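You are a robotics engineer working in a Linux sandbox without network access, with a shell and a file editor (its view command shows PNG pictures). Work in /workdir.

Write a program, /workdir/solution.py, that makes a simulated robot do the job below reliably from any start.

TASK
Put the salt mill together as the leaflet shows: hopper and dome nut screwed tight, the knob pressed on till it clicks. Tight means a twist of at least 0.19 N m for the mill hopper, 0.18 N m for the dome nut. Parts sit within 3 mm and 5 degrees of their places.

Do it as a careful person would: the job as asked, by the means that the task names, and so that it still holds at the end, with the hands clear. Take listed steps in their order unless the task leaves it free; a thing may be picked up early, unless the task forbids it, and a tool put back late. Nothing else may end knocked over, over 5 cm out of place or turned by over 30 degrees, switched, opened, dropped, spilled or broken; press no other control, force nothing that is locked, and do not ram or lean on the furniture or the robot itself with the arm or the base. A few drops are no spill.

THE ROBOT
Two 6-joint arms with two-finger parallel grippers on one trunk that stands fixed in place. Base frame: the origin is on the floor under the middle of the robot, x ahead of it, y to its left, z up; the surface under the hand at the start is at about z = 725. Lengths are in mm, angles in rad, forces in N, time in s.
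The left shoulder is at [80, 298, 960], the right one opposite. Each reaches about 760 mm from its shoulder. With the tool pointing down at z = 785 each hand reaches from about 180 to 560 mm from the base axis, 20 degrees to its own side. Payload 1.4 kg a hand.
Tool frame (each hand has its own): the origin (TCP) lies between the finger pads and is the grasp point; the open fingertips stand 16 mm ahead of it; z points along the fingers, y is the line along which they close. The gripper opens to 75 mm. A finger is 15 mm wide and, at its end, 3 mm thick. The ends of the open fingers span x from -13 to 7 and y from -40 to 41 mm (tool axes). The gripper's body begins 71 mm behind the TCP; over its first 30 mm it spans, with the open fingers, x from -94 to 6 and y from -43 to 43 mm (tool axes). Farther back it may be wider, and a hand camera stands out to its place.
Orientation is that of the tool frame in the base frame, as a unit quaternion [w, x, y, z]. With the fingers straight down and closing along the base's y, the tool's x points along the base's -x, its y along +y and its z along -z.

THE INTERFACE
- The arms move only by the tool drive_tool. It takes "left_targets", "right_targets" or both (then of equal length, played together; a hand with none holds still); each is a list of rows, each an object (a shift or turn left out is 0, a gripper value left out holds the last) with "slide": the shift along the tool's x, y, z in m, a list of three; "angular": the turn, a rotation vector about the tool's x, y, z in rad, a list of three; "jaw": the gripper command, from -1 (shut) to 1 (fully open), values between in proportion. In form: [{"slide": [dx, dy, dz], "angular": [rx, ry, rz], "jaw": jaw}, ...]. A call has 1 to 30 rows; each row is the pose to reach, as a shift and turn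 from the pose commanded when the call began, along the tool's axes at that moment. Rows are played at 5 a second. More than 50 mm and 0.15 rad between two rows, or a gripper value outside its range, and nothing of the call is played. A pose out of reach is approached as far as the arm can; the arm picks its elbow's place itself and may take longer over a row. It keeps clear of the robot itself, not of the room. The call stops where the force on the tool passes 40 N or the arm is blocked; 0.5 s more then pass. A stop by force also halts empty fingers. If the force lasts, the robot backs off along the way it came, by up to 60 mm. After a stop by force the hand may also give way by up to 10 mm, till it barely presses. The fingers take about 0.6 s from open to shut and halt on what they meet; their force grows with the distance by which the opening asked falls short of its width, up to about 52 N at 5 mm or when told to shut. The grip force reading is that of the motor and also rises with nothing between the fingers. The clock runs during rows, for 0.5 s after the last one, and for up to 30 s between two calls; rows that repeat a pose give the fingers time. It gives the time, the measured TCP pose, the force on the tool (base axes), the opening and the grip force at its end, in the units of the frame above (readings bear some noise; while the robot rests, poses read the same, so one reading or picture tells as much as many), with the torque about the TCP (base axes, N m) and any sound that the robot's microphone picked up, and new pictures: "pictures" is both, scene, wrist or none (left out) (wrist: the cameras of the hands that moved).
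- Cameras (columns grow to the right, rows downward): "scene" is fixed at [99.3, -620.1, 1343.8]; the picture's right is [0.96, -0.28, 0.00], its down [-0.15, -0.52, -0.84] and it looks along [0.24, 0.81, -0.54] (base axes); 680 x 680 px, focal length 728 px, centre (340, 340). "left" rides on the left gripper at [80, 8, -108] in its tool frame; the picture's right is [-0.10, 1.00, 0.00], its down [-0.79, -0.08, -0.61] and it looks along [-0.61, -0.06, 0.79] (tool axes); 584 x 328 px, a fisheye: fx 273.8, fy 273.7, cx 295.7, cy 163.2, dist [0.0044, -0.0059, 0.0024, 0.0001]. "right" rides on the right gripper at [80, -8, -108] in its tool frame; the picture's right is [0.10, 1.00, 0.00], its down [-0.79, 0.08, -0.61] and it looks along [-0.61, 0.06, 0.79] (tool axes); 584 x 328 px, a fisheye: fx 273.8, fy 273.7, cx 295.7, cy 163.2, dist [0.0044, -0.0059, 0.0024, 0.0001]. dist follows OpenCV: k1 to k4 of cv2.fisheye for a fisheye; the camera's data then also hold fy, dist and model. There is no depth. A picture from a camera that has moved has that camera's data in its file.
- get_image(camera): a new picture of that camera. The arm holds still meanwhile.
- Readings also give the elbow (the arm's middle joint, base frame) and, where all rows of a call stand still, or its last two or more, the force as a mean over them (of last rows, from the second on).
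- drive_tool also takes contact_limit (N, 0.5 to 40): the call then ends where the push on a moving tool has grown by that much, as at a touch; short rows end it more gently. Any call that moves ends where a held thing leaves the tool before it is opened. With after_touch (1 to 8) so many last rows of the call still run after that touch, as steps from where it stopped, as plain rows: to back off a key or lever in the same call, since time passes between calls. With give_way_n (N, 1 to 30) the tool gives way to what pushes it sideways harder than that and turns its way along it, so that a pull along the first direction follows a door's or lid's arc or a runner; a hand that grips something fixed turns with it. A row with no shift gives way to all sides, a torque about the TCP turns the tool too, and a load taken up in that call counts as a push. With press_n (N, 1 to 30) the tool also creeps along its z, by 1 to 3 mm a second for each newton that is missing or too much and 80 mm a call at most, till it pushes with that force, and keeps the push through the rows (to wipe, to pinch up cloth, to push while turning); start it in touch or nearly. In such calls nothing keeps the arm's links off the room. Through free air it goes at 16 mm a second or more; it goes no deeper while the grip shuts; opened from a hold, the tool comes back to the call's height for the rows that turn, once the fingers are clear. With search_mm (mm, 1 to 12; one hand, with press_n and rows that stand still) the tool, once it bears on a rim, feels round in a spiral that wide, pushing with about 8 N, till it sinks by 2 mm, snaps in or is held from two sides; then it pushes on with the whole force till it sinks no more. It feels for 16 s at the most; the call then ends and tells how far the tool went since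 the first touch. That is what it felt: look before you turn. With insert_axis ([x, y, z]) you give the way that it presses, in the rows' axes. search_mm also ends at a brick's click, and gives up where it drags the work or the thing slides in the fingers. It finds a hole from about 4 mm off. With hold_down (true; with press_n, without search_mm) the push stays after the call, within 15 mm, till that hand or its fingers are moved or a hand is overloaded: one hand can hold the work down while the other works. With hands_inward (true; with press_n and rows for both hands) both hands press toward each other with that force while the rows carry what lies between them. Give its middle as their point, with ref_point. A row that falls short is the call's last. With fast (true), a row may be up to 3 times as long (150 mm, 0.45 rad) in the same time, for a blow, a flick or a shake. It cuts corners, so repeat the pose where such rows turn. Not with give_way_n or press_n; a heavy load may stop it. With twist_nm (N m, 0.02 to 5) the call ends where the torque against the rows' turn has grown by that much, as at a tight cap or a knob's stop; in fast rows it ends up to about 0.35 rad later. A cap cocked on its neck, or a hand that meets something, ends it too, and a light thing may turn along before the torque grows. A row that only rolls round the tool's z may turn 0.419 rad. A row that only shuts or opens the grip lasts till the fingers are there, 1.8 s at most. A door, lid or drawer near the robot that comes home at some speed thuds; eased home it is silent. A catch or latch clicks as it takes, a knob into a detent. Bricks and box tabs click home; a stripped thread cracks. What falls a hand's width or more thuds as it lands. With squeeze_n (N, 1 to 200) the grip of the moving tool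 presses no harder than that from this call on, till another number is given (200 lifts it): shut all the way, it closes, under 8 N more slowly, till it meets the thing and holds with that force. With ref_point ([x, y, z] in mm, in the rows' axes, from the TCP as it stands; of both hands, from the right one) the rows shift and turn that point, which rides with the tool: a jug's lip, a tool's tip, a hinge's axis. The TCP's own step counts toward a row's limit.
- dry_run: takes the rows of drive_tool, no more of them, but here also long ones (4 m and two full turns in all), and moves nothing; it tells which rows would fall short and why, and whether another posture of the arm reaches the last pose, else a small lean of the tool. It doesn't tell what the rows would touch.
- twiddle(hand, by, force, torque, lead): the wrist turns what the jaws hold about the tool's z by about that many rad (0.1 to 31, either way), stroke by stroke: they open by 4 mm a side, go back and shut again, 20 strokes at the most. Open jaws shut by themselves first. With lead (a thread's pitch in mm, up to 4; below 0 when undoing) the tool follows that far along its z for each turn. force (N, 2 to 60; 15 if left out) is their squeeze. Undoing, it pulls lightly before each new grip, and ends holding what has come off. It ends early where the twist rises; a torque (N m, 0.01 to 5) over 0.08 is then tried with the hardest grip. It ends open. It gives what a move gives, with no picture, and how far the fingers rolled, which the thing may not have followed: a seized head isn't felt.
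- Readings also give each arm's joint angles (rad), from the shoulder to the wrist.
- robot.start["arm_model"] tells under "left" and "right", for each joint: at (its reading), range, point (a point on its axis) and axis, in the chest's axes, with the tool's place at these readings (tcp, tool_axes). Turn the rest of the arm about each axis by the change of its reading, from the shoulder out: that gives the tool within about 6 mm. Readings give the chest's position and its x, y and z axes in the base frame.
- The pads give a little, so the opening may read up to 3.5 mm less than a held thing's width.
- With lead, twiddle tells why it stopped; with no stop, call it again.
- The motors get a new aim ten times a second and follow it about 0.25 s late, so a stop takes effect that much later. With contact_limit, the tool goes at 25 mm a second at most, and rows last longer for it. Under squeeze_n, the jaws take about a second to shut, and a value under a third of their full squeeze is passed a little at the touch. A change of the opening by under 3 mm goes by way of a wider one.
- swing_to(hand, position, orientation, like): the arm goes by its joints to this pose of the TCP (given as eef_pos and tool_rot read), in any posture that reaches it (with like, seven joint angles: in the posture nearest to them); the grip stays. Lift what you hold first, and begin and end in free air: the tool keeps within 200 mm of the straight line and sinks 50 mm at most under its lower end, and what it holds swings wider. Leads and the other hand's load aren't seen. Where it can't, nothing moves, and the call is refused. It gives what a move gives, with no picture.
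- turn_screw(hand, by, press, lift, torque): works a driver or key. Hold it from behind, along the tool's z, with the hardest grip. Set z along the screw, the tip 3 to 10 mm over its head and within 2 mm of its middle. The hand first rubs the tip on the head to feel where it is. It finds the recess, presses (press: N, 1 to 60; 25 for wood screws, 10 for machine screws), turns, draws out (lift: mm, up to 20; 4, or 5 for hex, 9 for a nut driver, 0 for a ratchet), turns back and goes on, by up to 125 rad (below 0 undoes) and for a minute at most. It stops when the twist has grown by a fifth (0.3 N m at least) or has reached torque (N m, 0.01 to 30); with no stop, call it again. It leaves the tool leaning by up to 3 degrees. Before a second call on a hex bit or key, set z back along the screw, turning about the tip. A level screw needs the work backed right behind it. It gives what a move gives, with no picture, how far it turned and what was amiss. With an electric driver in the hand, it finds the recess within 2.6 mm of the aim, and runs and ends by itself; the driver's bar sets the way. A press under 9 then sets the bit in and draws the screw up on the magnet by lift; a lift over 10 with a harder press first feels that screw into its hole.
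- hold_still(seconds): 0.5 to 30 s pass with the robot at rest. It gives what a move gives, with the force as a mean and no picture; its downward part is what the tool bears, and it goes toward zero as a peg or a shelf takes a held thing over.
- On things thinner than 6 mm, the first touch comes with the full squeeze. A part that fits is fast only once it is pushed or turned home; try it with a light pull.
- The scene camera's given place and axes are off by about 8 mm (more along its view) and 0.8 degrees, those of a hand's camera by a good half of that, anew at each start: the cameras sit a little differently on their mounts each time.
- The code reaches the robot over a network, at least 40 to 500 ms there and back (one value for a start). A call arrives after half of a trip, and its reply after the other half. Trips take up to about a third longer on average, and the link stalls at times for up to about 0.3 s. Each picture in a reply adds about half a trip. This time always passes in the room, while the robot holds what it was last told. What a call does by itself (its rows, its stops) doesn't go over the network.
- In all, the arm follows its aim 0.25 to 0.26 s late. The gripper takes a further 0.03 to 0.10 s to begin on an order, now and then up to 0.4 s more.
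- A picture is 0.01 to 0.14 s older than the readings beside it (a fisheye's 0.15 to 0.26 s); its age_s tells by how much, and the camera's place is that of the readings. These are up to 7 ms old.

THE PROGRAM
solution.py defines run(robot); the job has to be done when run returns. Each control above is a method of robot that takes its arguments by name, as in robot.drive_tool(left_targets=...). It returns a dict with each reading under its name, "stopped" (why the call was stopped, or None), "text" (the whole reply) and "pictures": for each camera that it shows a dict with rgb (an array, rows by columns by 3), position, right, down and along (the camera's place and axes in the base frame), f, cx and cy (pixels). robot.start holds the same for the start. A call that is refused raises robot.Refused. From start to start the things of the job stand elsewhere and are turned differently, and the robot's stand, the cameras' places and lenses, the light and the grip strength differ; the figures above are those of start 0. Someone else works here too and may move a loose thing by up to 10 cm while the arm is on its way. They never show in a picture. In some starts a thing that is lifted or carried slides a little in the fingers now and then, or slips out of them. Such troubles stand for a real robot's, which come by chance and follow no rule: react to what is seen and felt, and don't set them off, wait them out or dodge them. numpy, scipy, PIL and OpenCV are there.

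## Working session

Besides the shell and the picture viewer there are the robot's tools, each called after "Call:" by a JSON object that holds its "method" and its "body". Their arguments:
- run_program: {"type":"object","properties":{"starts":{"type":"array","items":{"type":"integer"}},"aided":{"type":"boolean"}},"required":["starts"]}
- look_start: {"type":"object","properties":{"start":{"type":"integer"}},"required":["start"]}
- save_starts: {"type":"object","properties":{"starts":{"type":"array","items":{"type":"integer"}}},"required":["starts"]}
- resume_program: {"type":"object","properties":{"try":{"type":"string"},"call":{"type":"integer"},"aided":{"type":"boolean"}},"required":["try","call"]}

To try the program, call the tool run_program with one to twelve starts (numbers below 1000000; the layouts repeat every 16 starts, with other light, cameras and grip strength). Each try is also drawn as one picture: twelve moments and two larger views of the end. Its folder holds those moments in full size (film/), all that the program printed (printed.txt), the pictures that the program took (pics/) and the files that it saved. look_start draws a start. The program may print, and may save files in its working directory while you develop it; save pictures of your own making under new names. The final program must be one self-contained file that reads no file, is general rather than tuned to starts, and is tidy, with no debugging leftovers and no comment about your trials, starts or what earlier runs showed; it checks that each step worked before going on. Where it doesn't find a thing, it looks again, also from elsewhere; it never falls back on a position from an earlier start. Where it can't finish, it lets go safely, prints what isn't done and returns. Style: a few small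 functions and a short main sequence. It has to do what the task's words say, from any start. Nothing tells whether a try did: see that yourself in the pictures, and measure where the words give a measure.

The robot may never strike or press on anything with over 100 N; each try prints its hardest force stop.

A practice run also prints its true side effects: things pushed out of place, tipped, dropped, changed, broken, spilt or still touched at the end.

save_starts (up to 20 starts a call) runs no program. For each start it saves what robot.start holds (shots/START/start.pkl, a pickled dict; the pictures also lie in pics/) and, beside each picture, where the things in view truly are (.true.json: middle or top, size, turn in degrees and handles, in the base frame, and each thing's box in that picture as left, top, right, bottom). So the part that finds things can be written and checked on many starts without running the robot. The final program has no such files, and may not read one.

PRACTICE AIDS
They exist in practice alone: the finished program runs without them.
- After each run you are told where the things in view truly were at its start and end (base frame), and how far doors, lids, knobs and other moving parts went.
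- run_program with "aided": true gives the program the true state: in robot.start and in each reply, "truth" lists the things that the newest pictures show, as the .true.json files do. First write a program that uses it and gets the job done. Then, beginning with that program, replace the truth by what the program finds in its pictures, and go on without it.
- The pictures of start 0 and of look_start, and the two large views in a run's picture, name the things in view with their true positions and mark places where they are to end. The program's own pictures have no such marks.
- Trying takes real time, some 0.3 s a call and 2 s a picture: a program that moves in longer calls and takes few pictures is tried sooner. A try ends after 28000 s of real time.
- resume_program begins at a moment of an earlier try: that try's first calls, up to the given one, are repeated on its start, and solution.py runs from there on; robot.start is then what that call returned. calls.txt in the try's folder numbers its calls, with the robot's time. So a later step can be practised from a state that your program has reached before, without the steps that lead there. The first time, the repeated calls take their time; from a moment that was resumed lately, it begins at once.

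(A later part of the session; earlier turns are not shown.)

```bash
cd /workdir && ls && wc -l src/*.py && cat mk.sh && cat dev/rec.py && cat dev/full.py
```

```text
G0.pkl
__pycache__
core.py
dev
lib0.py
mk.sh
mock.py
old
pics
runs
shots
solution.py
src
start0
t.py
t2.py
t3.py
util.py
v
  153 src/a_geometry.py
  226 src/b_camera.py
  210 src/c_shapes.py
  162 src/d_arm.py
   58 src/e_find.py
  226 src/f_bench.py
  165 src/g_hands.py
  465 src/h_steps.py
   58 src/i_main.py
 1723 total
#!/bin/bash
cd /workdir; cat src/*.py dev/rec.py "$@" > solution.py; python3 -m py_compile solution.py


import pickle, time, os, sys, traceback, glob, json
np.set_printoptions(precision=1, suppress=True, linewidth=200)
NAMES={'base':'salt mill base','drawer':'mill drawer','burr ring':'burr ring','spindle':'mill spindle','spindle rest':'spindle rest','hopper':'mill hopper','lid':'hopper lid','collar':'thrust collar','crank':'mill crank','dome nut':'dome nut','knob':'crank knob'}
KNOWN={'stopped','text','time_s','chest position','chest axes','truth','pictures','taken'}|{s+'_'+k for s in SIGN for k in ('eef_pos','tool_rot','force','torque','grip_width','grasp_force','joint angles','elbow','mean force')}
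class Rec:
    def __init__(s, robot):
        s.robot=robot; s.start=robot.start; s.Refused=robot.Refused; s.n=0; s.t=0; s.truth={}; s.log=open('log.pkl','wb'); s.last=robot.start; s.t0=time.time(); s.state={}
        s.see(robot.start)
    def see(s,r):
        s.t=r.get("time_s",s.t); s.last=r; s.texts=(s.__dict__.get("texts",[])+[r.get("text","")])[-5:]
        for t in r.get('truth') or []: s.truth[t['name']]=t
    def __getattr__(s,name):
        f=getattr(s.robot,name)
        def call(**kw):
            if time.time()-s.t0>LIMIT: raise SystemError('out of practice time')
            r=f(**kw); s.see(r); s.n+=1
            s.put(dict(kind='call',n=s.n,name=name,kw=kw,reply={k:v for k,v in r.items() if k!='pictures'}))
            if r.get('stopped'): say('   STOPPED',r['stopped'])
            for k in r:
                if k not in KNOWN and 'joints allow' not in k and not k.startswith('stop'): say('   EXTRA',k,str(r[k])[:200])
            return r
        return call
    def put(s,x): pickle.dump(x,s.log); s.log.flush()
def key_of(r): return [round(r['time_s'],1)]+[round(x,1) for side in SIGN for x in r[side+'_eef_pos']]
def slim(v): return {k:x for k,x in v.__dict__.items() if k not in ('tones','words','spots','free')}
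def say(*a):
    with open('trace.txt','a') as f: print('[%d %.0fs]'%(REC.n,REC.t),*a,file=f)
    if a[0].startswith('END'): print('[%d %.0fs]'%(REC.n,REC.t),*a)
def tr(name):
    t=REC.truth.get(NAMES[name]); return 'true(%s y%s t%s z%s)'%(t['centre'][:2],t['yaw'],t['tilt'],t['foot_top_z'][0]) if t else ''
def note(self,tag,names,*rest):
    if tag in('measure','grip','drawer'):
        views,motion,q=rest
        arm=self.arms[views[0].side]
        poses={n:(views[0].hand@arm.grip if tag=='grip' else self.poses[n]) for n in names}
        p=poses[names[0]]; new=p if tag=='drawer' else motion@p
        REC.put(dict(kind='fit',n=REC.n,tag=tag,names=names,views=[slim(v) for v in views],poses=poses,motion=motion if tag!='drawer' else np.eye(4),q=q,all=dict(self.poses),truth=dict(REC.truth)))
        say('  ',tag,names[0],len(names),'q%.2f'%q,'d',apply(motion,p[:3,3])-p[:3,3],'r',np.degrees(rotvec(motion[:3,:3])),'at',new[:3,3],'%.0f'%np.degrees(heading(new)),'sup',[v.support for v in views],tr(names[0]))
    else: say('  ',tag,names,*[np.round(x,3 if np.abs(x).max()<0.7 else 1).tolist() for x in rest],*[tr(n) for n in names])
Bench.note=note
def checkpoint(b,label,step=None):
    REC.hold_still(seconds=0.5)
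    d={k:v for k,v in b.__dict__.items() if k not in('arms','sight','room')}
    d=dict(bench=d,sight=b.sight.__dict__,arms={s:{k:v for k,v in a.__dict__.items() if k not in('robot','reply')} for s,a in b.arms.items()},n=REC.n,truth=REC.truth,step=step)
    pickle.dump(d,open('ck_%d.pkl'%REC.n,'wb')); json.dump(key_of(REC.last),open('ck_%d.key'%REC.n,'w'))
    say('CHECKPOINT',label,'call',REC.n,'real %.0f cpu %.0f'%(time.time()-REC.t0,time.process_time()))
def restore(robot):
    if robot.start['time_s']<1: return Assembly(robot),0
    key=np.array(key_of(robot.start))
    dist,f=min((np.abs(np.array(json.load(open(f)))-key).max(),f) for f in glob.glob('/workdir/runs/*/ck_*.key'))
    d=pickle.load(open(f[:-3]+'pkl','rb')); REC.n=d['n']; REC.truth=d['truth']; say('restored',f,dist)
    b=Assembly.__new__(Assembly); b.__dict__.update(d['bench']); b.sight=Sight.__new__(Sight); b.sight.__dict__.update(d['sight']); b.arms={}; b.searches=d['bench'].get('searches',0)
    b.room=[(TRUNK,np.eye(4)),(SURROUNDINGS,frame((*b.origin,TABLE)))]
    for s,x in d['arms'].items():
        a=b.arms[s]=Arm.__new__(Arm); a.sag=np.zeros(6); a.friction=FRICTION; a.heard=''; a.__dict__.update(x); a.robot=robot
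    return b,d['step']
def run(robot):
    global REC
    REC=Rec(robot)
    try: main(REC)
    except Exception: say('   ',traceback.format_exc()); print(traceback.format_exc()[-300:])
    say('END real %.0f cpu %.0f'%(time.time()-REC.t0,time.process_time()))
_print=print
def print(*a,**k):
    if 'file' not in k and str(a[0]).startswith(('Trying','Taking','Not done')): say('TROUBLE',*a)
    _print(*a,**k)
LIMIT=6600
def main(robot):
    b,k=restore(robot)
    for i in range(k,len(STEPS)):
        ok=attempt(robot,b,*STEPS[i])
        if i==0:
            for n,p in b.poses.items(): say(n,p[:3,3],'%.0f'%np.degrees(heading(p)),tr(n))
        if not ok: print('Not done: '+STEPS[i][0]); break
        checkpoint(b,STEPS[i][0],i+1)
    else: print('ALL DONE')
    withdraw(robot,b)
```

```bash
cd /workdir && cat src/a_geometry.py src/b_camera.py src/c_shapes.py
```

```text
from collections import namedtuple
from itertools import combinations, product

import cv2
import numpy as np
from scipy.sparse import coo_matrix
from scipy.sparse.csgraph import connected_components
from scipy.spatial import ConvexHull
from scipy.spatial.distance import cdist
from scipy.spatial.transform import Rotation

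TABLE = 725.0
UP = np.array([0.0, 0.0, 1.0])
SIGN = {"left": -1, "right": 1}


# ---------------------------------------------------------------- geometry

def rot(vector):
    return Rotation.from_rotvec(vector).as_matrix()


def rotvec(matrix):
    return Rotation.from_matrix(matrix).as_rotvec()


def turn(axis, angle):
    """Rotation about the x, y or z axis (0, 1 or 2)."""
    matrix, (i, j) = np.eye(3), ((1, 2), (2, 0), (0, 1))[axis]
    matrix[i, i] = matrix[j, j] = np.cos(angle)
    matrix[j, i], matrix[i, j] = np.sin(angle), -np.sin(angle)
    return matrix


def frame(position=(0, 0, 0), rotation=np.eye(3)):
    pose = np.eye(4)
    pose[:3, :3], pose[:3, 3] = rotation, position
    return pose


def upright(position, yaw=0.0):
    return frame(position, turn(2, yaw))


def tool(position, yaw=0.0, pitch=0.0, roll=0.0):
    """Tool pose: fingers down, leaning forward by pitch and heading along yaw (degrees)."""
    yaw, pitch, roll = np.radians([yaw, pitch, roll])
    return frame(position, turn(2, yaw) @ turn(1, np.pi - pitch) @ turn(0, roll))


def tool_angles(pose):
    return Rotation.from_matrix(pose[:3, :3] * [-1, 1, -1]).as_euler("ZYX", degrees=True) * [1, -1, -1]


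def moved(pose, shift):
    return frame(shift) @ pose


def apply(pose, points):
    return np.asarray(points, float) @ pose[:3, :3].T + pose[:3, 3]


def inverse(pose):
    return frame(-pose[:3, :3].T @ pose[:3, 3], pose[:3, :3].T)


def heading(pose):
    return np.arctan2(pose[1, 0], pose[0, 0])


def wrap(angle, period=2 * np.pi):
    return (angle + period / 2) % period - period / 2


def tilt(pose):
    return np.arccos(np.clip(pose[2, 2], -1, 1))


def unit(vectors):
    return vectors / np.maximum(np.linalg.norm(vectors, axis=-1, keepdims=True), 1e-9)


def skew(vectors):
    return np.cross(np.eye(3), vectors[..., None, :])


# ---------------------------------------------------------------- the arm's kinematics

LINKS = np.array([(0, 0, 0), (20, 0, 0), (0, 0, 264), (-60, 0, 245), (0, 0, 73.9), (0, 0, 0), (44, 0, 166.4)])
AXES = (2, 1, 1, 1, 0, 2)
LOWEST = np.array([-1.6, -1.45, 0.45, -1.47, 0.12, -1.98])
HIGHEST = np.array([1.9, 1.95, 2.9, 1.47, 3.02, 1.98])
MASSES = ((1.5, (0, 0, 130)), (1.0, (-55, 0, 125)), (0.5, (-50, 0, 55)), (0.4, (0, 0, 0)), (0.65, (5, 0, 75)))


def shoulder(side):
    return np.array([60.0, -300.0 * SIGN[side], 960.0])


def senses(side):
    return np.array([SIGN[side], 1, 1, 1, SIGN[side], SIGN[side]])


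def chain(side, q):
    """Frames of the six links and of the tool."""
    angles = senses(side) * (q - [0, 0, 0, 0, np.pi / 2, 0])
    frames = [frame(shoulder(side))]
    for link, axis, angle in zip(LINKS, AXES, angles):
        frames.append(frames[-1] @ frame(link, turn(axis, angle)))
    return np.array(frames[1:] + [frames[-1] @ frame(LINKS[6])])


def jacobian(side, frames, point):
    axes = frames[range(6), :3, AXES] * senses(side)[:, None]
    return np.vstack([np.cross(axes, point - frames[:6, :3, 3]).T, axes.T])


def gravity_torque(side, frames):
    torque = np.zeros(6)
    for link, (mass, centre) in enumerate(MASSES, 1):
        torque[:link + 1] -= 0.00981 * mass * jacobian(side, frames, apply(frames[link], centre))[2, :link + 1]
    return torque


def joints_for(side, pose):
    """Joint angles for a tool pose; beyond its reach the elbow is straight."""
    wrist = apply(pose, -LINKS[6]) - shoulder(side)
    azimuth = np.arctan2(wrist[1], wrist[0])
    local = turn(2, -azimuth) @ pose[:3, :3]
    swing, lean = -np.arcsin(np.clip(local[1, 2], -1, 1)), np.arctan2(local[0, 2], local[2, 2]) % (2 * np.pi)
    roll = heading(turn(0, -swing) @ turn(1, -lean) @ local)
    out = np.hypot(*wrist[:2]) - LINKS[1, 0] - LINKS[4, 2] * np.sin(lean)
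    high = wrist[2] - LINKS[4, 2] * np.cos(lean)
    upper, fore = np.linalg.norm(LINKS[2:4], axis=1)
    bend = np.arccos(np.clip((out ** 2 + high ** 2 - upper ** 2 - fore ** 2) / (2 * upper * fore), -1, 1))
    lift = np.arctan2(out, high) - np.arctan2(fore * np.sin(bend), upper + fore * np.cos(bend))
    elbow = bend + np.arctan2(-LINKS[3, 0], LINKS[3, 2])
    return senses(side) * [azimuth, lift, elbow, lean - lift - elbow, swing, roll] + [0, 0, 0, 0, np.pi / 2, 0]


def joints_read(side, reply):
    """The motors' angles, from the coarse reading of the joints and the finer one of the tool."""
    q = np.radians(np.round(np.degrees(np.delete(reply[f"{side}_joint angles"], 2)), 1))
    frames, weights = chain(side, q), np.array([0.005] * 3 + [0.85] * 3)
    rotation = Rotation.from_quat(np.roll(reply[f"{side}_tool_rot"], -1)).as_matrix()
    miss = np.r_[reply[f"{side}_eef_pos"] - frames[6, :3, 3], rotvec(rotation @ frames[6, :3, :3].T)] * weights
    slopes = jacobian(side, frames, frames[6, :3, 3]) * weights[:, None]
    return q + np.linalg.solve(slopes.T @ slopes + np.eye(6), slopes.T @ miss)


def slack(q):
    """How far the joints are from their limits (rad)."""
    return min(np.min(q - LOWEST), np.min(HIGHEST - q))


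# ---------------------------------------------------------------- hand cameras and calibration by sight

# An arm's errors: joint offsets (rad), sag (rad per N m), camera shift (mm) and camera turn (rad).
USUAL_ERRORS = np.r_[np.zeros(7), 0.0008, 0.001, 0.008, 0.01, np.zeros(7)]
ERROR_SPREAD = np.r_[0.03, 0.01, 0.01, 0.04, 0.04, 0.06, 1e-6, 0.0005, 0.001, 0.004, 0.005, 1e-6, 6, 4, 6, [0.006] * 3]
PLAY = np.array([0.0025, 0.002, 0.002, 0.0025, 0.003, 0.003])
SIFT = cv2.SIFT_create(contrastThreshold=0.012, enable_precise_upscale=True)


def camera_mount(side):
    along = unit(np.array([-0.6083, 0.0608 * SIGN[side], 0.7914]))
    right = unit(np.cross(along, -UP)) * -1
    return frame((79.6, -7.96 * SIGN[side], -107.6), np.array([right, np.cross(along, right), along]).T)


def true_joints(side, q, errors):
    return q + errors[:6] + errors[6:12] * gravity_torque(side, chain(side, q))


def finger_corners(opening, sign):
    tip = [(x, sign * (opening / 2 + y), 16) for x in (-6, 6) for y in (0, 3)]
    root = [(x, sign * (opening / 2 + y), -62) for x in (-90, 6) for y in (0, 24)]
    return np.array(tip + root, float)


class View:
    """A picture of a hand camera, with the pose from which it was taken."""

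    def __init__(self, side, picture, opening, lag, stand):
        self.side, self.rgb, self.opening, self.stand = side, picture["rgb"], opening, stand
        self.focal = np.array([picture["f"], picture["fy"]])
        self.centre = np.array([picture["cx"], picture["cy"]])
        self.bend = np.r_[np.array(picture["dist"])[::-1], 1.0]
        axes = Rotation.from_matrix(np.array([picture["right"], picture["down"], picture["along"]]).T).as_matrix()
        self.q = joints_for(side, frame(picture["position"], axes) @ inverse(camera_mount(side))) + lag
        self.load = gravity_torque(side, chain(side, self.q))
        self.play = np.zeros(6)
        self.place(USUAL_ERRORS)
        self.tones = cv2.GaussianBlur(np.sqrt(self.rgb.astype(np.float32) + 10), (0, 0), 0.6)
        self.free = self.free_of_hand()
        keys, words = SIFT.detectAndCompute(cv2.cvtColor(self.rgb, cv2.COLOR_RGB2GRAY), self.free)
        self.spots = np.array([key.pt for key in keys]).reshape(-1, 2)
        self.words = np.sqrt(words / words.sum(1, keepdims=True)) if keys else np.zeros((0, 128), np.float32)

    def place(self, errors):
        """Sets the pose of hand and camera; returns its derivative by the arm's errors."""
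        frames = self.stand @ chain(self.side, self.q + errors[:6] + errors[6:12] * self.load + self.play)
        self.hand, mount = frames[6], camera_mount(self.side)
        self.pose = self.hand @ frame(mount[:3, 3] + errors[12:15], rot(errors[15:]) @ mount[:3, :3])
        joints = jacobian(self.side, frames, self.pose[:3, 3])
        return np.hstack([joints, joints * self.load, np.kron(np.eye(2), self.hand[:3, :3])])

    def pixels(self, points):
        local = (points - self.pose[:3, 3]) @ self.pose[:3, :3]
        off = np.maximum(np.hypot(local[..., 0], local[..., 1]), 1e-9)
        angle = np.arctan2(off, local[..., 2])
        return local[..., :2] * (angle * np.polyval(self.bend, angle ** 2) / off)[..., None] * self.focal + self.centre

    def slopes(self, points):
        """Derivative of the pixels by the points."""
        return np.stack([self.pixels(points + 0.01 * step) - self.pixels(points) for step in np.eye(3)], -1) * 100

    def rays(self, pixels):
        flat = (pixels - self.centre) / self.focal
        angle = bent = np.linalg.norm(flat, axis=-1, keepdims=True)
        for _ in range(3):
            angle = bent / np.polyval(self.bend, angle ** 2)
        return np.concatenate([unit(flat) * np.sin(angle), np.cos(angle)], -1) @ self.pose[:3, :3].T

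    def shows(self, pixels):
        size = np.array(self.rgb.shape[1::-1])
        return (np.abs(pixels - size / 2) < size / 2 - 8).all(-1) & (np.linalg.norm(pixels - self.centre, axis=-1) < 275)

    def colour(self, points):
        """Median log of red and of blue over green at the points that are in view."""
        pixels = self.pixels(points)
        tones = self.tones[tuple(pixels[self.shows(pixels)].astype(int).T[::-1])]
        return np.median(2 * np.log(tones[:, ::2] / tones[:, 1:2]), 0) if len(tones) else np.zeros(2)

    def sees(self, points):
        """Which points are in the picture and clear of the hand."""
        pixels = self.pixels(points)
        seen = self.shows(pixels)
        seen[seen] = self.free[tuple(pixels[seen].astype(int).T[::-1])]
        return seen

    def cover(self, points, margin=0):
        """Mask of the convex hull of points."""
        mask = np.zeros(self.rgb.shape[:2], np.uint8)
        cv2.fillConvexPoly(mask, cv2.convexHull(np.round(self.pixels(points)).astype(np.int32)), 1)
        return cv2.dilate(mask, np.ones((2 * margin + 1,) * 2, np.uint8))

    def free_of_hand(self, margin=12):
        rows, columns = np.indices(self.rgb.shape[:2])
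        free = (np.hypot(columns - self.centre[0], rows - self.centre[1]) < 285).astype(np.uint8)
        body = [(x, y, -60) for x in (-90, 6) for y in np.linspace(-50, 50, 5)] + [(10, y, -100) for y in (-50, 50)]
        for corners in (finger_corners(self.opening, 1), finger_corners(self.opening, -1), body):
            free &= 1 - self.cover(apply(self.hand, corners), margin)
        return free


def alike(words, others, allowed=None):
    """Index pairs of features that clearly match each other."""
    distance = np.sqrt(np.maximum(2 - 2 * words @ others.T, 0))
    if min(distance.shape) < 2:
        return np.zeros(0, int), np.zeros(0, int)
    if allowed is not None:
        distance[~allowed] = 0.7
    best, (first, second) = distance.argmin(1), np.partition(distance, 1, 1)[:, :2].T
    good = np.nonzero((first < 0.75 * second) & (distance.argmin(0)[best] == np.arange(len(best))))[0]
    return good, best[good]


def tracks_in(views):
    """Features seen in three views or more, as rows of (track, view, feature)."""
    starts = np.cumsum([0] + [len(view.spots) for view in views])
    links = []
    for i, j in combinations(range(len(views)), 2):
        a, b = alike(views[i].words, views[j].words)
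        if len(a) >= 16:
            rays = [view.rays(view.spots[k]) @ view.pose[:3, :3] for view, k in ((views[i], a), (views[j], b))]
            _, fits = cv2.findEssentialMat(*[r[:, :2] / r[:, 2:] for r in rays], np.eye(3), cv2.RANSAC, 0.99, 0.004)
            if fits is not None and fits.sum() >= 14:
                links.append(np.c_[starts[i] + a, starts[j] + b][fits.ravel() > 0])
    links = np.vstack(links)
    _, track = connected_components(coo_matrix((np.ones(len(links)), links.T), (starts[-1],) * 2), directed=False)
    owner = np.searchsorted(starts, np.arange(starts[-1]), "right") - 1
    size = np.bincount(track)
    good = (size >= 3) & (np.bincount(np.unique(np.c_[track, owner], axis=0)[:, 0]) == size)
    keep = np.nonzero(good[track])[0]
    return np.unique(track[keep], return_inverse=True)[1], owner[keep], keep - starts[owner[keep]]


def sightings(view, points, spots, scale):
    """Robustly weighted pixel errors, with their derivatives by the points and by the camera's pose."""
    miss = view.pixels(points) - spots
    weight = 2.5 / (1 + (miss ** 2).sum(1) / scale ** 2) ** (0.5 if scale > 1 else 1)
    by_point = view.slopes(points) * weight[:, None, None]
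    by_pose = np.concatenate([-by_point, by_point @ skew(points - view.pose[:3, 3])], 2)
    return miss * weight[:, None], by_point, by_pose


class Sight:
    """Landmarks of the room, and the errors of both arms as their cameras reveal them."""

    def __init__(self, views):
        self.errors = {side: USUAL_ERRORS for side in SIGN}
        track, owner, feature = tracks_in(views)
        seen = [(track[owner == k], view.spots[feature[owner == k]]) for k, view in enumerate(views)]
        lines, ends = np.zeros((track.max() + 1, 3, 3)) + 1e-3 * np.eye(3), np.zeros((track.max() + 1, 3, 1))
        for view, (index, spots) in zip(views, seen):
            rays = view.rays(spots)
            across = np.eye(3) - rays[:, :, None] * rays[:, None, :]
            lines[index] += across
            ends[index] += across @ view.pose[:3, 3:]
        self.points = np.linalg.solve(lines, ends + 1e-3 * np.array([[500], [0], [TABLE]]))[..., 0]
        for step in range(22):
            spread = self.adjust(views, seen, max(0.8, 25 * 0.78 ** step))
        self.spread = {side: spread[18 * k:18 * k + 18, 18 * k:18 * k + 18] for k, side in enumerate(SIGN)}
        self.remember(views, seen, [view.words[feature[owner == k]] for k, view in enumerate(views)])

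    def adjust(self, views, seen, scale):
        """One step of bundle adjustment."""
        count, size = len(views), 36 + 6 * len(views)
        poses, pull = np.zeros((6 * count, 6 * count)), np.zeros(6 * count)
        points, drag = np.zeros((len(self.points), 3, 3)) + 1e-5 * np.eye(3), np.zeros((len(self.points), 3))
        mixed, by_error = np.zeros((len(self.points), 3, 6 * count)), np.zeros((6 * count, size))
        for k, (view, (index, spots)) in enumerate(zip(views, seen)):
            own, arm = slice(6 * k, 6 * k + 6), 18 * list(SIGN).index(view.side)
            by_error[own, arm:arm + 18] = view.place(self.errors[view.side])
            by_error[own, 36 + 6 * k:42 + 6 * k] = by_error[own, arm:arm + 6]
            miss, by_point, by_pose = sightings(view, self.points[index], spots, scale)
            poses[own, own] = np.einsum("nij,nik->jk", by_pose, by_pose)
            pull[own] = np.einsum("nij,ni->j", by_pose, miss)
            points[index] += by_point.transpose(0, 2, 1) @ by_point
            drag[index] += np.einsum("nij,ni->nj", by_point, miss)
< truncated lines 332-336 >
...rors.values()) + [view.play for view in views])
        spread = np.linalg.inv(by_error.T @ reduced[:, :-1] @ by_error + np.diag(prior))
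        step = -spread @ (by_error.T @ reduced[:, -1] + prior * (state - np.r_[USUAL_ERRORS, USUAL_ERRORS, np.zeros(6 * count)]))
        self.points -= solved @ np.r_[by_error @ step, 1]
        self.errors = dict(zip(SIGN, (state + step)[:36].reshape(2, 18)))
        for view, play in zip(views, (state + step)[36:].reshape(-1, 6)):
            view.play = play
            view.place(self.errors[view.side])
        return spread

    def remember(self, views, seen, words):
        """Keeps the landmarks that are well placed, each with its looks from all views."""
        kept, firmness = [], np.zeros((len(self.points), 3, 3))
        for view, (index, spots), word in zip(views, seen, words):
            good = np.linalg.norm(view.pixels(self.points[index]) - spots, axis=1) < 1.0
            slopes = view.slopes(self.points[index[good]])
            firmness[index[good]] += slopes.transpose(0, 2, 1) @ slopes
            kept.append((index[good], word[good]))
        index, word = map(np.concatenate, zip(*kept))
        firm = (np.linalg.eigvalsh(firmness)[:, 0] > 0.01) & (np.bincount(index, minlength=len(firmness)) >= 3)
        self.owner, self.words = index[firm[index]], word[firm[index]]

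    def locate(self, view):
        """Finds a new view's true pose from the landmarks, and learns the arm's errors further."""
        errors, prior = self.errors[view.side], np.diag(np.r_[np.zeros(18), PLAY ** -2])
        prior[:18, :18] = np.linalg.inv(self.spread[view.side])
        view.place(errors)
        points = self.points[self.owner]
        distance = np.sqrt(np.maximum(2 - 2 * view.words @ self.words.T, 0))
        distance[cdist(view.spots, view.pixels(points)) > 14] = 1
        good = np.nonzero(distance.min(1) < 0.5)[0]
        points, spots, change = points[distance[good].argmin(1)], view.spots[good], np.zeros(24)
        for scale in (8, 5, 3, 2, 1.2, 0.9, 0.9, 0.9):
            by_error = view.place(errors + change[:18])
            miss, _, by_pose = sightings(view, points, spots, scale)
            slopes = 0.5 * by_pose.reshape(-1, 6) @ np.c_[by_error, by_error[:, :6]]
            spread = np.linalg.inv(slopes.T @ slopes + prior)
            change -= spread @ (slopes.T @ miss.ravel() * 0.5 + prior @ change)
            view.play = change[18:]
        self.errors[view.side] = errors + change[:18]
        self.spread[view.side] = spread[:18, :18]
        view.place(self.errors[view.side])
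        view.support = int((np.linalg.norm(view.pixels(points) - spots, axis=1) < 1.2).sum())
        return view


# ---------------------------------------------------------------- shapes

def pairs(curve):
    return np.stack([curve[:-1], curve[1:]], 1)


class Lathe:
    """A solid of revolution; its profile runs from the foot outward and up, as (radius, height)."""

    def __init__(self, profile, pose=np.eye(4), sharp=0.6):
        self.profile, self.pose, self.sharp = np.array(profile, float), pose, sharp
        (_, low), (radius, high) = self.profile.min(0), self.profile.max(0)
        self.corners = apply(pose, list(product((-radius, radius), (-radius, radius), (low, high))))
        self.corner = np.array([0, low - 40])
        width, height = ((self.profile.max(0) + 40 - self.corner) * 4).astype(int)
        inside = np.zeros((height, width), np.uint8)
        cv2.fillPoly(inside, [np.round((self.profile - self.corner) * 4).astype(np.int32)], 1)
        self.field = (cv2.distanceTransform(1 - inside, cv2.DIST_L2, 5) - cv2.distanceTransform(inside, cv2.DIST_L2, 5)).T / 4

    def distance(self, points):
        local = apply(inverse(self.pose), points)
        cell = (np.stack([np.hypot(local[..., 0], local[..., 1]), local[..., 2]], -1) - self.corner) * 4 + 0.5
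        near = np.clip(cell, 0, np.array(self.field.shape) - 1)
        return self.field[near[..., 0].astype(int), near[..., 1].astype(int)] + np.abs(cell - near).max(-1) / 4

    def edges(self, eye, step):
        """Short lines, as pairs of points, that show as edges from the eye: sharp rims and the outline."""
        eye, lines = apply(inverse(self.pose), eye), [np.zeros((0, 2, 3))]
        spokes = lambda angle, at: np.stack(np.broadcast_arrays(at[0] * np.cos(angle), at[0] * np.sin(angle), at[1]), -1)
        grazing = lambda at, way: at[0] * way[1] + (eye[2] - at[1]) * way[0]
        bearing, away = np.arctan2(eye[1], eye[0]), np.hypot(*eye[:2]) + 1e-6
        ends = np.roll(self.profile, -1, 0)
        ways = unit(ends - self.profile)
        for start, end, way, before in zip(self.profile, ends, ways, np.roll(ways, 1, 0)):
            if start[0] > 0:
                angles = np.linspace(0, 2 * np.pi, int(6.3 * start[0] / step) + 6)
                facing = [away * np.cos(angles[1:] - angles[1] / 2) * w[1] > grazing(start, w) for w in (way, before)]
                lines.append(pairs(spokes(bearing + angles, start))[(facing[0] != facing[1]) | (way @ before < self.sharp)])
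            if way[1] > 0.1:
                at = np.linspace(start, end, int(np.linalg.norm(end - start) / step) + 2).T
                side = grazing(at, way) / (away * way[1])
                if np.abs(side).max() < 1:
                    lines += [pairs(spokes(bearing + sign * np.arccos(side), at)) for sign in (-1, 1)]
        return apply(self.pose, np.vstack(lines))


class Hull:
    """A convex solid given by its corners."""

    def __init__(self, corners):
        self.corners = np.array(corners, float)
        hull = ConvexHull(self.corners)
        self.planes = np.unique(hull.equations.round(6), axis=0)
        self.lines = {tuple(sorted(np.delete(corner, k))) for face, corner in enumerate(hull.simplices) for k in range(3)
                      if hull.equations[face, :3] @ hull.equations[hull.neighbors[face, k], :3] < 0.9}

    def distance(self, points):
        return (points @ self.planes[:, :3].T + self.planes[:, 3]).max(-1)

    def edges(self, eye, step):
        ends = [self.corners[list(line)] for line in self.lines]
        return np.vstack([pairs(np.linspace(a, b, int(np.linalg.norm(b - a) / step) + 2)) for a, b in ends])


def box(xs, ys, zs):
    return Hull(list(product(xs, ys, zs)))


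def ring(inner, outer, low, high, pose=np.eye(4)):
    return Lathe([(inner, low), (outer, low), (outer, high), (inner, high)], pose)


def dome(radius, low, high):
    return [(radius * np.cos(a), low + (high - low) * np.sin(a)) for a in np.linspace(0, np.pi / 2, 7)[:-1]] + [(0, high)]


class Shape:
    """Several solids. tint is the log of red and of blue over green, compared with the table's."""

    def __init__(self, *solids, tint=None):
        self.solids, self.tint = solids, tint
        corners = np.vstack([solid.corners for solid in solids])
        self.low, self.high = corners.min(0), corners.max(0)
        self.middle, self.half = (self.low + self.high) / 2, (self.high - self.low) / 2
        scattered = np.random.default_rng(0).uniform(self.low, self.high, (3000, 3))
        self.inside = scattered[self.distance(scattered, 1) < -0.5][:120]

    def distance(self, points, reach):
        nearest = (np.abs(points - self.middle) - self.half).max(-1)
        near = nearest < reach
        if near.any():
            nearest[near] = np.min([solid.distance(points[near]) for solid in self.solids], 0)
        return nearest


def distance_to(things, points, reach=1):
    """Distance of points from the nearest of things (pairs of shape and pose); it is exact within reach."""
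    nearest = np.full(np.shape(points)[:-1], 999.0)
    for shape, pose in things:
        nearest = np.minimum(nearest, shape.distance(apply(inverse(pose), points), reach))
    return nearest


# Each part has its origin in the middle of its foot; the base's bay and the drawer's front face -x.
SHAPES = {
    "base": Shape(box((-57.2, 57.2), (-57.2, 57.2), (0, 11.3)), box((-44.6, 44.6), (29.4, 44.6), (11.3, 51)),
                  box((-44.6, 44.6), (-44.6, -29.4), (11.3, 51)), box((35, 44.6), (-29.4, 29.4), (11.3, 51)),
                  box((-44.6, 44.6), (-44.6, 44.6), (51, 65.5)), box((-49.6, 49.6), (-49.6, 49.6), (65.5, 71.3)),
                  Lathe([(18.2, 71.3), (24, 71.3), (24, 80.4), (22.7, 81.7), (19.5, 81.7), (18.2, 80.4)], sharp=0.8)),
    "hopper": Shape(ring(25.1, 28.7, 0, 55), tint=(0.39, -0.35)),
    "drawer": Shape(box((-39, 39), (23, 28), (0, 36)), box((-39, 39), (-28, -23), (0, 36)), box((34, 39), (-23, 23), (0, 36)),
                    box((-39, 34), (-23, 23), (0, 4)), box((-45, -39), (-35, 35), (0, 42)),
                    Lathe([(0, 0), (2.5, 0), (2.5, 9), (8, 10), (8, 16), (5, 19), (0, 19)], frame((-45, 0, 21), turn(1, -np.pi / 2)))),
    "lid": Shape(Lathe([(6.8, 0), (24.3, 0), (24.3, 5), (28.8, 5), (28.8, 9), (13, 9), (13, 23.5), (6.8, 23.5)]), tint=(-0.26, 0.35)),
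    "burr ring": Shape(ring(12.4, 17.7, 0, 19.5), tint=(-0.18, 0.24)),
    "collar": Shape(ring(5, 16.6, 0, 9), tint=(0.66, 0.32)),
    "crank": Shape(ring(4.4, 12.2, 0, 10), box((11, 77.5), (-6, 6), (0, 5)), ring(0, 3.2, 5, 20, frame((70, 0, 0))), tint=(-0.21, 0.39)),
    "spindle rest": Shape(box((-30, 30), (-30, 30), (0, 15.5)), tint=(-0.08, 0.05)),
    "spindle": Shape(Lathe([(0, 0), (2.5, 0), (2.5, 10), (11.5, 10), (6, 26), (6, 87.5), (4.4, 87.5), (4.4, 108.5), (2.9, 108.8), (2.9, 120.6), (0, 120.6)])),
    "dome nut": Shape(Lathe([(0, 0), (13.1, 0)] + dome(13.1, 10, 20)), tint=(0.02, -0.45)),
    "knob": Shape(Lathe([(0, 0), (10.6, 0), (13, 9), (14.5, 17)] + dome(14.8, 22, 34)), tint=(-0.07, 0.0)),
}
FINGER = [(x, y, z) for z, xs, ys in ((16, (-3, 7), (0, 2)), (-55, (-70, 7), (0, 26))) for x in xs for y in ys]
FINGERS = {sign: Shape(Hull(np.array(FINGER) * [1, sign, 1])) for sign in (-1, 1)}
PALM = Shape(box((-94, 7), (-70, 70), (-110, -52)), box((-75, -13), (-31, 31), (-195, -110)))


def hand_shapes(pose, opening):
    return [(PALM, pose)] + [(FINGERS[sign], pose @ frame((0, sign * opening / 2, 0))) for sign in (-1, 1)]


# ---------------------------------------------------------------- fitting shapes to pictures

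SIGHT_LINE = np.r_[1.2, 2.2, np.arange(3.5, 40, 2.5), np.arange(42, 150, 5)][:, None, None]


def edges_of(shape, pose, eye, step):
    return apply(pose, np.vstack([solid.edges(apply(inverse(pose), eye), step) for solid in shape.solids])).transpose(1, 0, 2)


def outline(things, view, others):
    """Points on the visible edges of things, with their pixels and the edges' normals there."""
    eye = view.pose[:3, 3]
    starts, ends = np.hstack([edges_of(shape, pose, eye, max(np.linalg.norm(eye - pose[:3, 3]) / 90, shape.half.min() / 7))
                              for shape, pose in things])
    points = (starts + ends) / 2
    pixels, along = view.pixels(points), view.pixels(ends) - view.pixels(starts)
    seen = view.shows(pixels) & (np.linalg.norm(along, axis=1) > 0.8)
    line = points[seen] + SIGHT_LINE * unit(eye - points[seen])
    seen[seen] = ((distance_to(things + others, line) > -0.6).all(0)
                  & (distance_to(hand_shapes(view.hand, view.opening), line[2:]) > 0.7).all(0))
    return points[seen], pixels[seen], unit(along[seen]) @ [[0, 1], [-1, 0]]


def edge_strength(view, pixels, normals, reach):
    """How strongly the picture shows an edge at half-pixel steps along the normals, from 0 to 1."""
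    offsets = np.arange(-2 * reach - 1, 2 * reach + 2)[:, None] / 2
    lines = [pixels[:, None] + offsets * normals[:, None] + side * normals[:, None, ::-1] * [1, -1] for side in (-1.2, 0, 1.2)]
    colours = sum(cv2.remap(view.tones, line.astype(np.float32), None, cv2.INTER_CUBIC) for line in lines) / 3
    change = np.linalg.norm(colours[:, 2:] - colours[:, :-2], axis=2)
    return change / (change + 0.5)


def fit(things, views, spread, others, pivot, axes=np.eye(3)):
    """Fits things as one body to the edges in views. spread is the uncertainty: 3 shifts along axes, 3 turns about pivot.

    The things may look a little wider than they are, and the later views may see them higher than the first.
    Returns the body's motion, and the share of the expected edges that were found, less what chance would give.
    """
    spread = np.r_[np.maximum(spread, 1e-5), 1.2, 0.25 / max(12, *(shape.half[:2].min() for shape, _ in things))]
    motion, change, step, chance = np.eye(4), np.zeros(8), np.zeros(8), np.random.default_rng(0)
    for reach, scales in ((16, (1, 1, 0.5, 0.25, 0.1)), (8, (0.2, 0.1)), (4, ())):
        slopes, strengths = [], []
        for view in views:
            lift = UP * (view is not views[0])
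            points, pixels, normals = outline([(shape, moved(motion @ pose, change[6] * lift)) for shape, pose in things], view, others)
            if len(points):
                across, spokes = np.einsum("ni,nij->nj", normals, view.slopes(points)), points - pivot - axes @ change[:3]
                slopes.append(np.c_[across @ axes, np.cross(spokes, across) @ axes, across @ lift, (spokes * across)[:, :2].sum(1)])
                strengths.append(edge_strength(view, pixels, normals, reach))
        if sum(map(len, slopes)) < 12:
            return np.eye(4), 0.0
        slopes, strengths = np.vstack(slopes), np.vstack(strengths)
        for scale in scales:
            tries = step + np.r_[np.zeros((1, 8)), chance.normal(size=(1200, 8))] * spread * scale
            cells = np.clip(np.round(2 * (tries @ slopes.T + reach)), 0, 4 * reach).astype(int)
            scores = strengths[np.arange(len(slopes)), cells].mean(1) - 0.004 * (((change + tries) / spread) ** 2).sum(1)
            step = tries[scores.argmax()]
        step, share = snap(slopes, strengths, step, change, spread)
        change[:7], step[:7] = change[:7] + step[:7], 0
        motion = frame(pivot + axes @ change[:3], rot(axes @ change[3:6])) @ frame(-pivot)
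    return motion, share


def snap(slopes, strengths, step, change, spread):
    """Refines a step of the pose so that each point falls on the nearest edge."""
    before, middle, after = strengths[:, :-2], strengths[:, 1:-1], strengths[:, 2:]
    peaks = np.where((middle > before) & (middle >= after), middle, 0)
    places = np.arange(middle.shape[1]) - middle.shape[1] // 2 + (after - before) / np.maximum(4 * middle - 2 * before - 2 * after, 1e-6)
    rows = np.arange(len(slopes))
    for width in (1.4, 1.0, 0.8, 0.7, 0.7):
        misses = places / 2 - (slopes @ step)[:, None]
        pulls = peaks ** 2 * np.exp(-0.5 * (misses / width) ** 2)
        miss, weight = misses[rows, pulls.argmax(1)], pulls.max(1) * 4
        step = step + np.linalg.solve(slopes.T @ (slopes * weight[:, None]) + np.diag(spread ** -2),
                                      slopes.T @ (weight * miss) - (change + step) / spread ** 2)
    clear = peaks > 0.3
    return step, (clear & (np.abs(misses) < 0.8)).any(1).mean() - 1.6 * (clear & (np.abs(misses) > 0.8)).mean()
```

```bash
cd /workdir && cat src/d_arm.py src/e_find.py
```

```text
# ---------------------------------------------------------------- moving a soft arm

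STIFFNESS = np.array([80.0, 80, 80, 40, 10, 10])
FRICTION = np.array([0.004, 0.022, 0.013, 0.013, 0.0105, 0.0115])
SCATTER = np.array([0.002, 0.005, 0.005, 0.005, 0.003, 0.003])
BACKLASH = np.array([0.0027, 0.001, 0.0, 0.0005, 0.0023, 0.0015])
FINGERTIP = np.array([1.5, 0, 16])


class Trouble(Exception):
    """A step did not go as planned; it may be tried again."""


def between(start, end, step):
    """Poses on the straight way from start to end."""
    a, b = tool_angles(start), tool_angles(end)
    count = int(max(np.linalg.norm(end[:3, 3] - start[:3, 3]) / step, np.linalg.norm(b - a) / 5)) + 1
    return [tool(row[:3], *row[3:]) for row in np.linspace(np.r_[start[:3, 3], a], np.r_[end[:3, 3], b], count + 1)[1:]]


class Arm:
    """One arm. Poses are true ones; q are the motors' readings and aim is their command."""

    def __init__(self, robot, side):
        self.robot, self.side = robot, side
        self.stand, self.errors, self.play, self.lag = np.eye(4), USUAL_ERRORS, np.zeros(6), np.zeros(6)
        self.q, self.sag, self.friction = np.zeros(6), np.zeros(6), FRICTION
        self.held, self.grip, self.heard = None, None, ""
        self.read(robot.start)
        self.relax()

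    def read(self, reply):
        q = joints_read(self.side, reply)
        self.lag = np.clip(self.lag - (q - self.q), -BACKLASH, BACKLASH)
        self.play = self.play * np.exp(-4 * np.abs(q - self.q).max())
        self.q, self.opening, self.reply = q, reply[f"{self.side}_grip_width"], reply
        self.heard += str(reply.get("heard", ""))

    def relax(self):
        """Commands the pose in which the arm stands, which ends any push and makes the command known."""
        self.aim = np.clip(self.q, LOWEST - 0.04, HIGHEST + 0.04)
        pose = chain(self.side, self.aim)[6]
        quaternion = np.roll(Rotation.from_matrix(pose[:3, :3]).as_quat(), 1)
        self.read(self.robot.swing_to(hand=self.side, position=pose[:3, 3].tolist(), orientation=quaternion.tolist()))

    @property
    def joints(self):
        return true_joints(self.side, self.q + self.lag, self.errors) + self.play

    @property
    def pose(self):
        return self.frames(self.joints)[6]

    def frames(self, joints):
        return self.stand @ chain(self.side, joints)

    def joints_at(self, pose):
        return joints_for(self.side, inverse(self.stand) @ pose)

    def readings_at(self, pose):
        joints = self.joints_at(pose)
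        q = joints - (self.joints - self.q)
        return q + joints - self.play - true_joints(self.side, q + self.lag, self.errors)

    def lead(self, q, force, torque=(0, 0, 0)):
        """By how much the command must lead the joints for the hand to exert a force (N) and torque (N m)."""
        frames = self.frames(q + self.joints - self.q)
        return jacobian(self.side, frames, frames[6, :3, 3]).T @ np.r_[np.array(force) / 1000, torque] / STIFFNESS

    def drive(self, aims, opening=None, **options):
        """Plays joint commands as rows."""
        jaw = {} if opening is None else {"jaw": float(np.clip(opening / 37.5 - 1, -1, 1))}
        aims = self.smoothed(aims)
        for first in range(0, len(aims), 30):
            part, back = aims[first:first + 30], inverse(chain(self.side, self.aim)[6])
            steps = [back @ chain(self.side, aim)[6] for aim in part]
            rows = [{"slide": (step[:3, 3] / 1000).tolist(), "angular": rotvec(step[:3, :3]).tolist(), **jaw} for step in steps]
            reply = self.robot.drive_tool(**{f"{self.side}_targets": rows}, **options)
            self.read(reply)
            self.aim = part[-1]
            if reply["stopped"]:
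                self.relax()
                raise Trouble(reply["stopped"])

    def aims_for(self, poses):
        """Commands that lead each joint through poses by its friction."""
        aims, expected = [self.aim], self.q
        for q in map(self.readings_at, poses):
            way = np.sign(q - expected) * (np.abs(q - expected) > 0.002)
            kept = expected + self.sag + np.clip(aims[-1] - expected - self.sag, -self.friction, self.friction)
            aims.append(np.where(way, q + self.sag + way * (self.friction + BACKLASH) + np.abs(way) * self.lag, kept))
            expected = np.where(way, q, expected)
        return aims[1:]

    def smoothed(self, aims):
        """Puts in commands between those that are too far apart for a row."""
        rows, rest = [self.aim], list(np.clip(aims, LOWEST - 0.04, HIGHEST + 0.04))
        while rest:
            step = inverse(chain(self.side, rows[-1])[6]) @ chain(self.side, rest[0])[6]
            if np.linalg.norm(step[:3, 3]) > 48 or np.linalg.norm(rotvec(step[:3, :3])) > 0.145:
                rest.insert(0, (rows[-1] + rest[0]) / 2)
            else:
                rows.append(rest.pop(0))
        return rows[1:]

    def follow(self, poses, opening=None, force=(0, 0, 0), rest=1, **options):
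        """Moves through poses, with a push if one is given; the fingers go to the opening first."""
        aims = [aim + self.lead(aim, force) for aim in self.aims_for(poses)]
        self.drive([self.aim] * (opening is not None) + aims + aims[-1:] * rest, opening, **options)

    def go(self, pose, step=25, **how):
        self.follow(between(self.pose, pose, step), **how)

    def rise(self, height, step=10):
        self.go(moved(self.pose, height * UP), step)

    def jaws(self, opening, **options):
        self.drive([self.aim] * 2, opening, **options)

    def nudge(self, change, brace=0):
        """Turns some joints a little; the others rest in the middle of their friction."""
        way = np.sign(change)
        self.drive([self.q + self.sag + brace + change + way * (self.friction + BACKLASH) + np.abs(way) * self.lag] * 2)

    def dip(self, depth):
        """Lowers the hand by the shoulder alone, which keeps it in line better than all joints together."""
        self.nudge(np.eye(6)[1] * depth / np.hypot(*(self.pose[:3, 3] - shoulder(self.side))[:2]), -0.003 * np.eye(6)[2])

    def settle(self, goal, point, tolerance=0.5, height=1.5, gap=0, tries=12):
        """Brings a point of the hand to where the goal has it, or to a dip of gap above that, by the fewest joints."""
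        for _ in range(tries):
            frames = self.frames(self.joints)
            slopes = jacobian(self.side, frames, apply(frames[6], point))
            miss = np.r_[apply(goal, point) - apply(frames[6], point), rotvec(goal[:3, :3] @ frames[6, :3, :3].T)]
            weights = np.diag(1 / np.r_[tolerance, tolerance, height, 0.022, 0.022, 0.035])
            weights[:2, 2] = -bool(gap) * slopes[:2, 1] / slopes[2, 1] / tolerance
            slopes, miss = weights @ slopes, weights @ (miss + gap * slopes[:, 1] / slopes[2, 1])
            if np.hypot(*miss[:2]) < 1 and np.abs(miss).max() < 1:
                return
            changes = [np.linalg.pinv(slopes * used) @ miss * used for used in np.array(list(product((0, 1), repeat=6)))[1:]]
            change = min(changes, key=lambda change: ((miss - slopes @ change) ** 2).sum() + 0.1 * ((slopes * SCATTER * (change != 0)) ** 2).sum())
            before = self.q
            self.nudge(change)
            self.learn_friction(before, np.sign(change))

    def learn_friction(self, before, way):
        """After a free move from the joint angles before, notes how much lead each joint has needed."""
        surplus = way * (self.aim - self.q - self.sag) - np.abs(way) * self.friction
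        surplus = np.where(way * (self.q - before) > 0.002, surplus, np.maximum(surplus, 0.005) * np.abs(way)).clip(-0.012, 0.012)
        self.sag = np.clip(self.sag + 0.18 * way * surplus, -0.8 * FRICTION, 0.8 * FRICTION)
        self.friction = np.clip(self.friction + 0.18 * surplus, 0.6 * FRICTION, 1.5 * FRICTION)

    def twist(self):
        """The clockwise torque (N m) that the wrist's springs put on what the fingertips hold."""
        frames = self.frames(self.joints)
        share = np.linalg.solve(jacobian(self.side, frames, apply(frames[6], FINGERTIP)), -np.eye(6)[5])
        return (share * STIFFNESS * (self.aim - self.q - np.sign(share) * FRICTION))[4:].sum()

    def picture(self):
        return View(self.side, self.robot.get_image(camera=self.side)["pictures"][self.side], self.opening, self.lag, self.stand)


# ---------------------------------------------------------------- finding things on the table

CELL, MARGIN = 1.5, 90


class Plan:
    """The edges that several views agree on, as maps seen from above, one for each height."""

    def __init__(self, views, low, high):
        self.views, self.maps = views, {}
        self.grid = np.stack(np.meshgrid(*[np.arange(a, b, CELL) for a, b in zip(low, high)], indexing="ij"), -1)

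    def edges_at(self, height):
        if height not in self.maps:
            points = np.dstack([self.grid, np.full(self.grid.shape[:2], TABLE + height)])[::4, ::4]
            size = np.array(points.shape[1::-1]) * 4
            stretch = lambda coarse: cv2.warpAffine(coarse.astype(np.float32), np.eye(2, 3) * 4, size, borderMode=cv2.BORDER_REPLICATE)
            total, weights = 0, 0.3
            for view in self.views:
                pixels, offset = stretch(view.pixels(points)), view.pose[:3, 3] - points
                weight = stretch(offset[..., 2] * 300 ** 2 / np.linalg.norm(offset, axis=2) ** 3).clip(0, 2)
                weight *= cv2.remap(view.free, pixels, None, cv2.INTER_NEAREST)
                tones = cv2.remap(view.tones, pixels, None, cv2.INTER_LINEAR)
                slope = cv2.Sobel(tones, -1, 0, 1) + 1j * cv2.Sobel(tones, -1, 1, 0)
                total = total + weight * (slope ** 2).sum(2) / ((np.abs(slope) ** 2).sum(2) + 9)
                weights = weights + weight
            self.maps[height] = [np.pad(cv2.GaussianBlur(part / weights, (0, 0), 0.8), MARGIN) for part in (total.real, total.imag)]
        return self.maps[height]

    def candidates(self, shape, poses, count):
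        """The likeliest places of a shape that rests on the table in one of the given poses."""
        best, which = np.zeros(self.grid.shape[:2], np.float32), np.zeros(self.grid.shape[:2], int)
        for k, pose in enumerate(poses):
            starts, ends = edges_of(shape, pose, np.array([9.0, 5, 3000]), 4.5)
            points, along = (starts + ends) / 2, (ends - starts) @ [1, 1j, 0]
            seen = (np.abs(along) > 1.5) & (distance_to([(shape, pose)], points + SIGHT_LINE * UP) > -0.6).all(0)
            seen &= distance_to([(shape, pose)], points + 9 * UP) > 0.5
            score = np.zeros_like(best)
            for point, way in zip(points[seen], -(along[seen] / np.abs(along[seen])) ** 2):
                i, j = np.round(point[:2] / CELL).astype(int) + MARGIN
                for edges, factor in zip(self.edges_at(5 * round(point[2] / 5)), (way.real, way.imag)):
                    cv2.scaleAdd(edges[i:i + score.shape[0], j:j + score.shape[1]], factor, score, score)
            score /= seen.sum()
            which[score > best] = k
            best = np.maximum(best, score)
        peaks = np.argwhere((best == cv2.dilate(best, np.ones((13, 13)))) & (best > 0))
        peaks = peaks[np.argsort(-best[tuple(peaks.T)])[:count]]
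        return [(best[i, j], moved(poses[which[i, j]], (*self.grid[i, j], TABLE))) for i, j in peaks]

    def discolour(self, shape, pose, views):
        """A penalty for a colour that is not the shape's."""
        if shape.tint is None:
            return 0
        table = np.dstack([self.grid, np.full(self.grid.shape[:2], TABLE)])[::12, ::12].reshape(-1, 3)
        tints = [view.colour(apply(pose, shape.inside)) - view.colour(table[view.sees(table)]) for view in views]
        return max(0, np.linalg.norm(np.median(tints, 0) - shape.tint) - 0.2)
```

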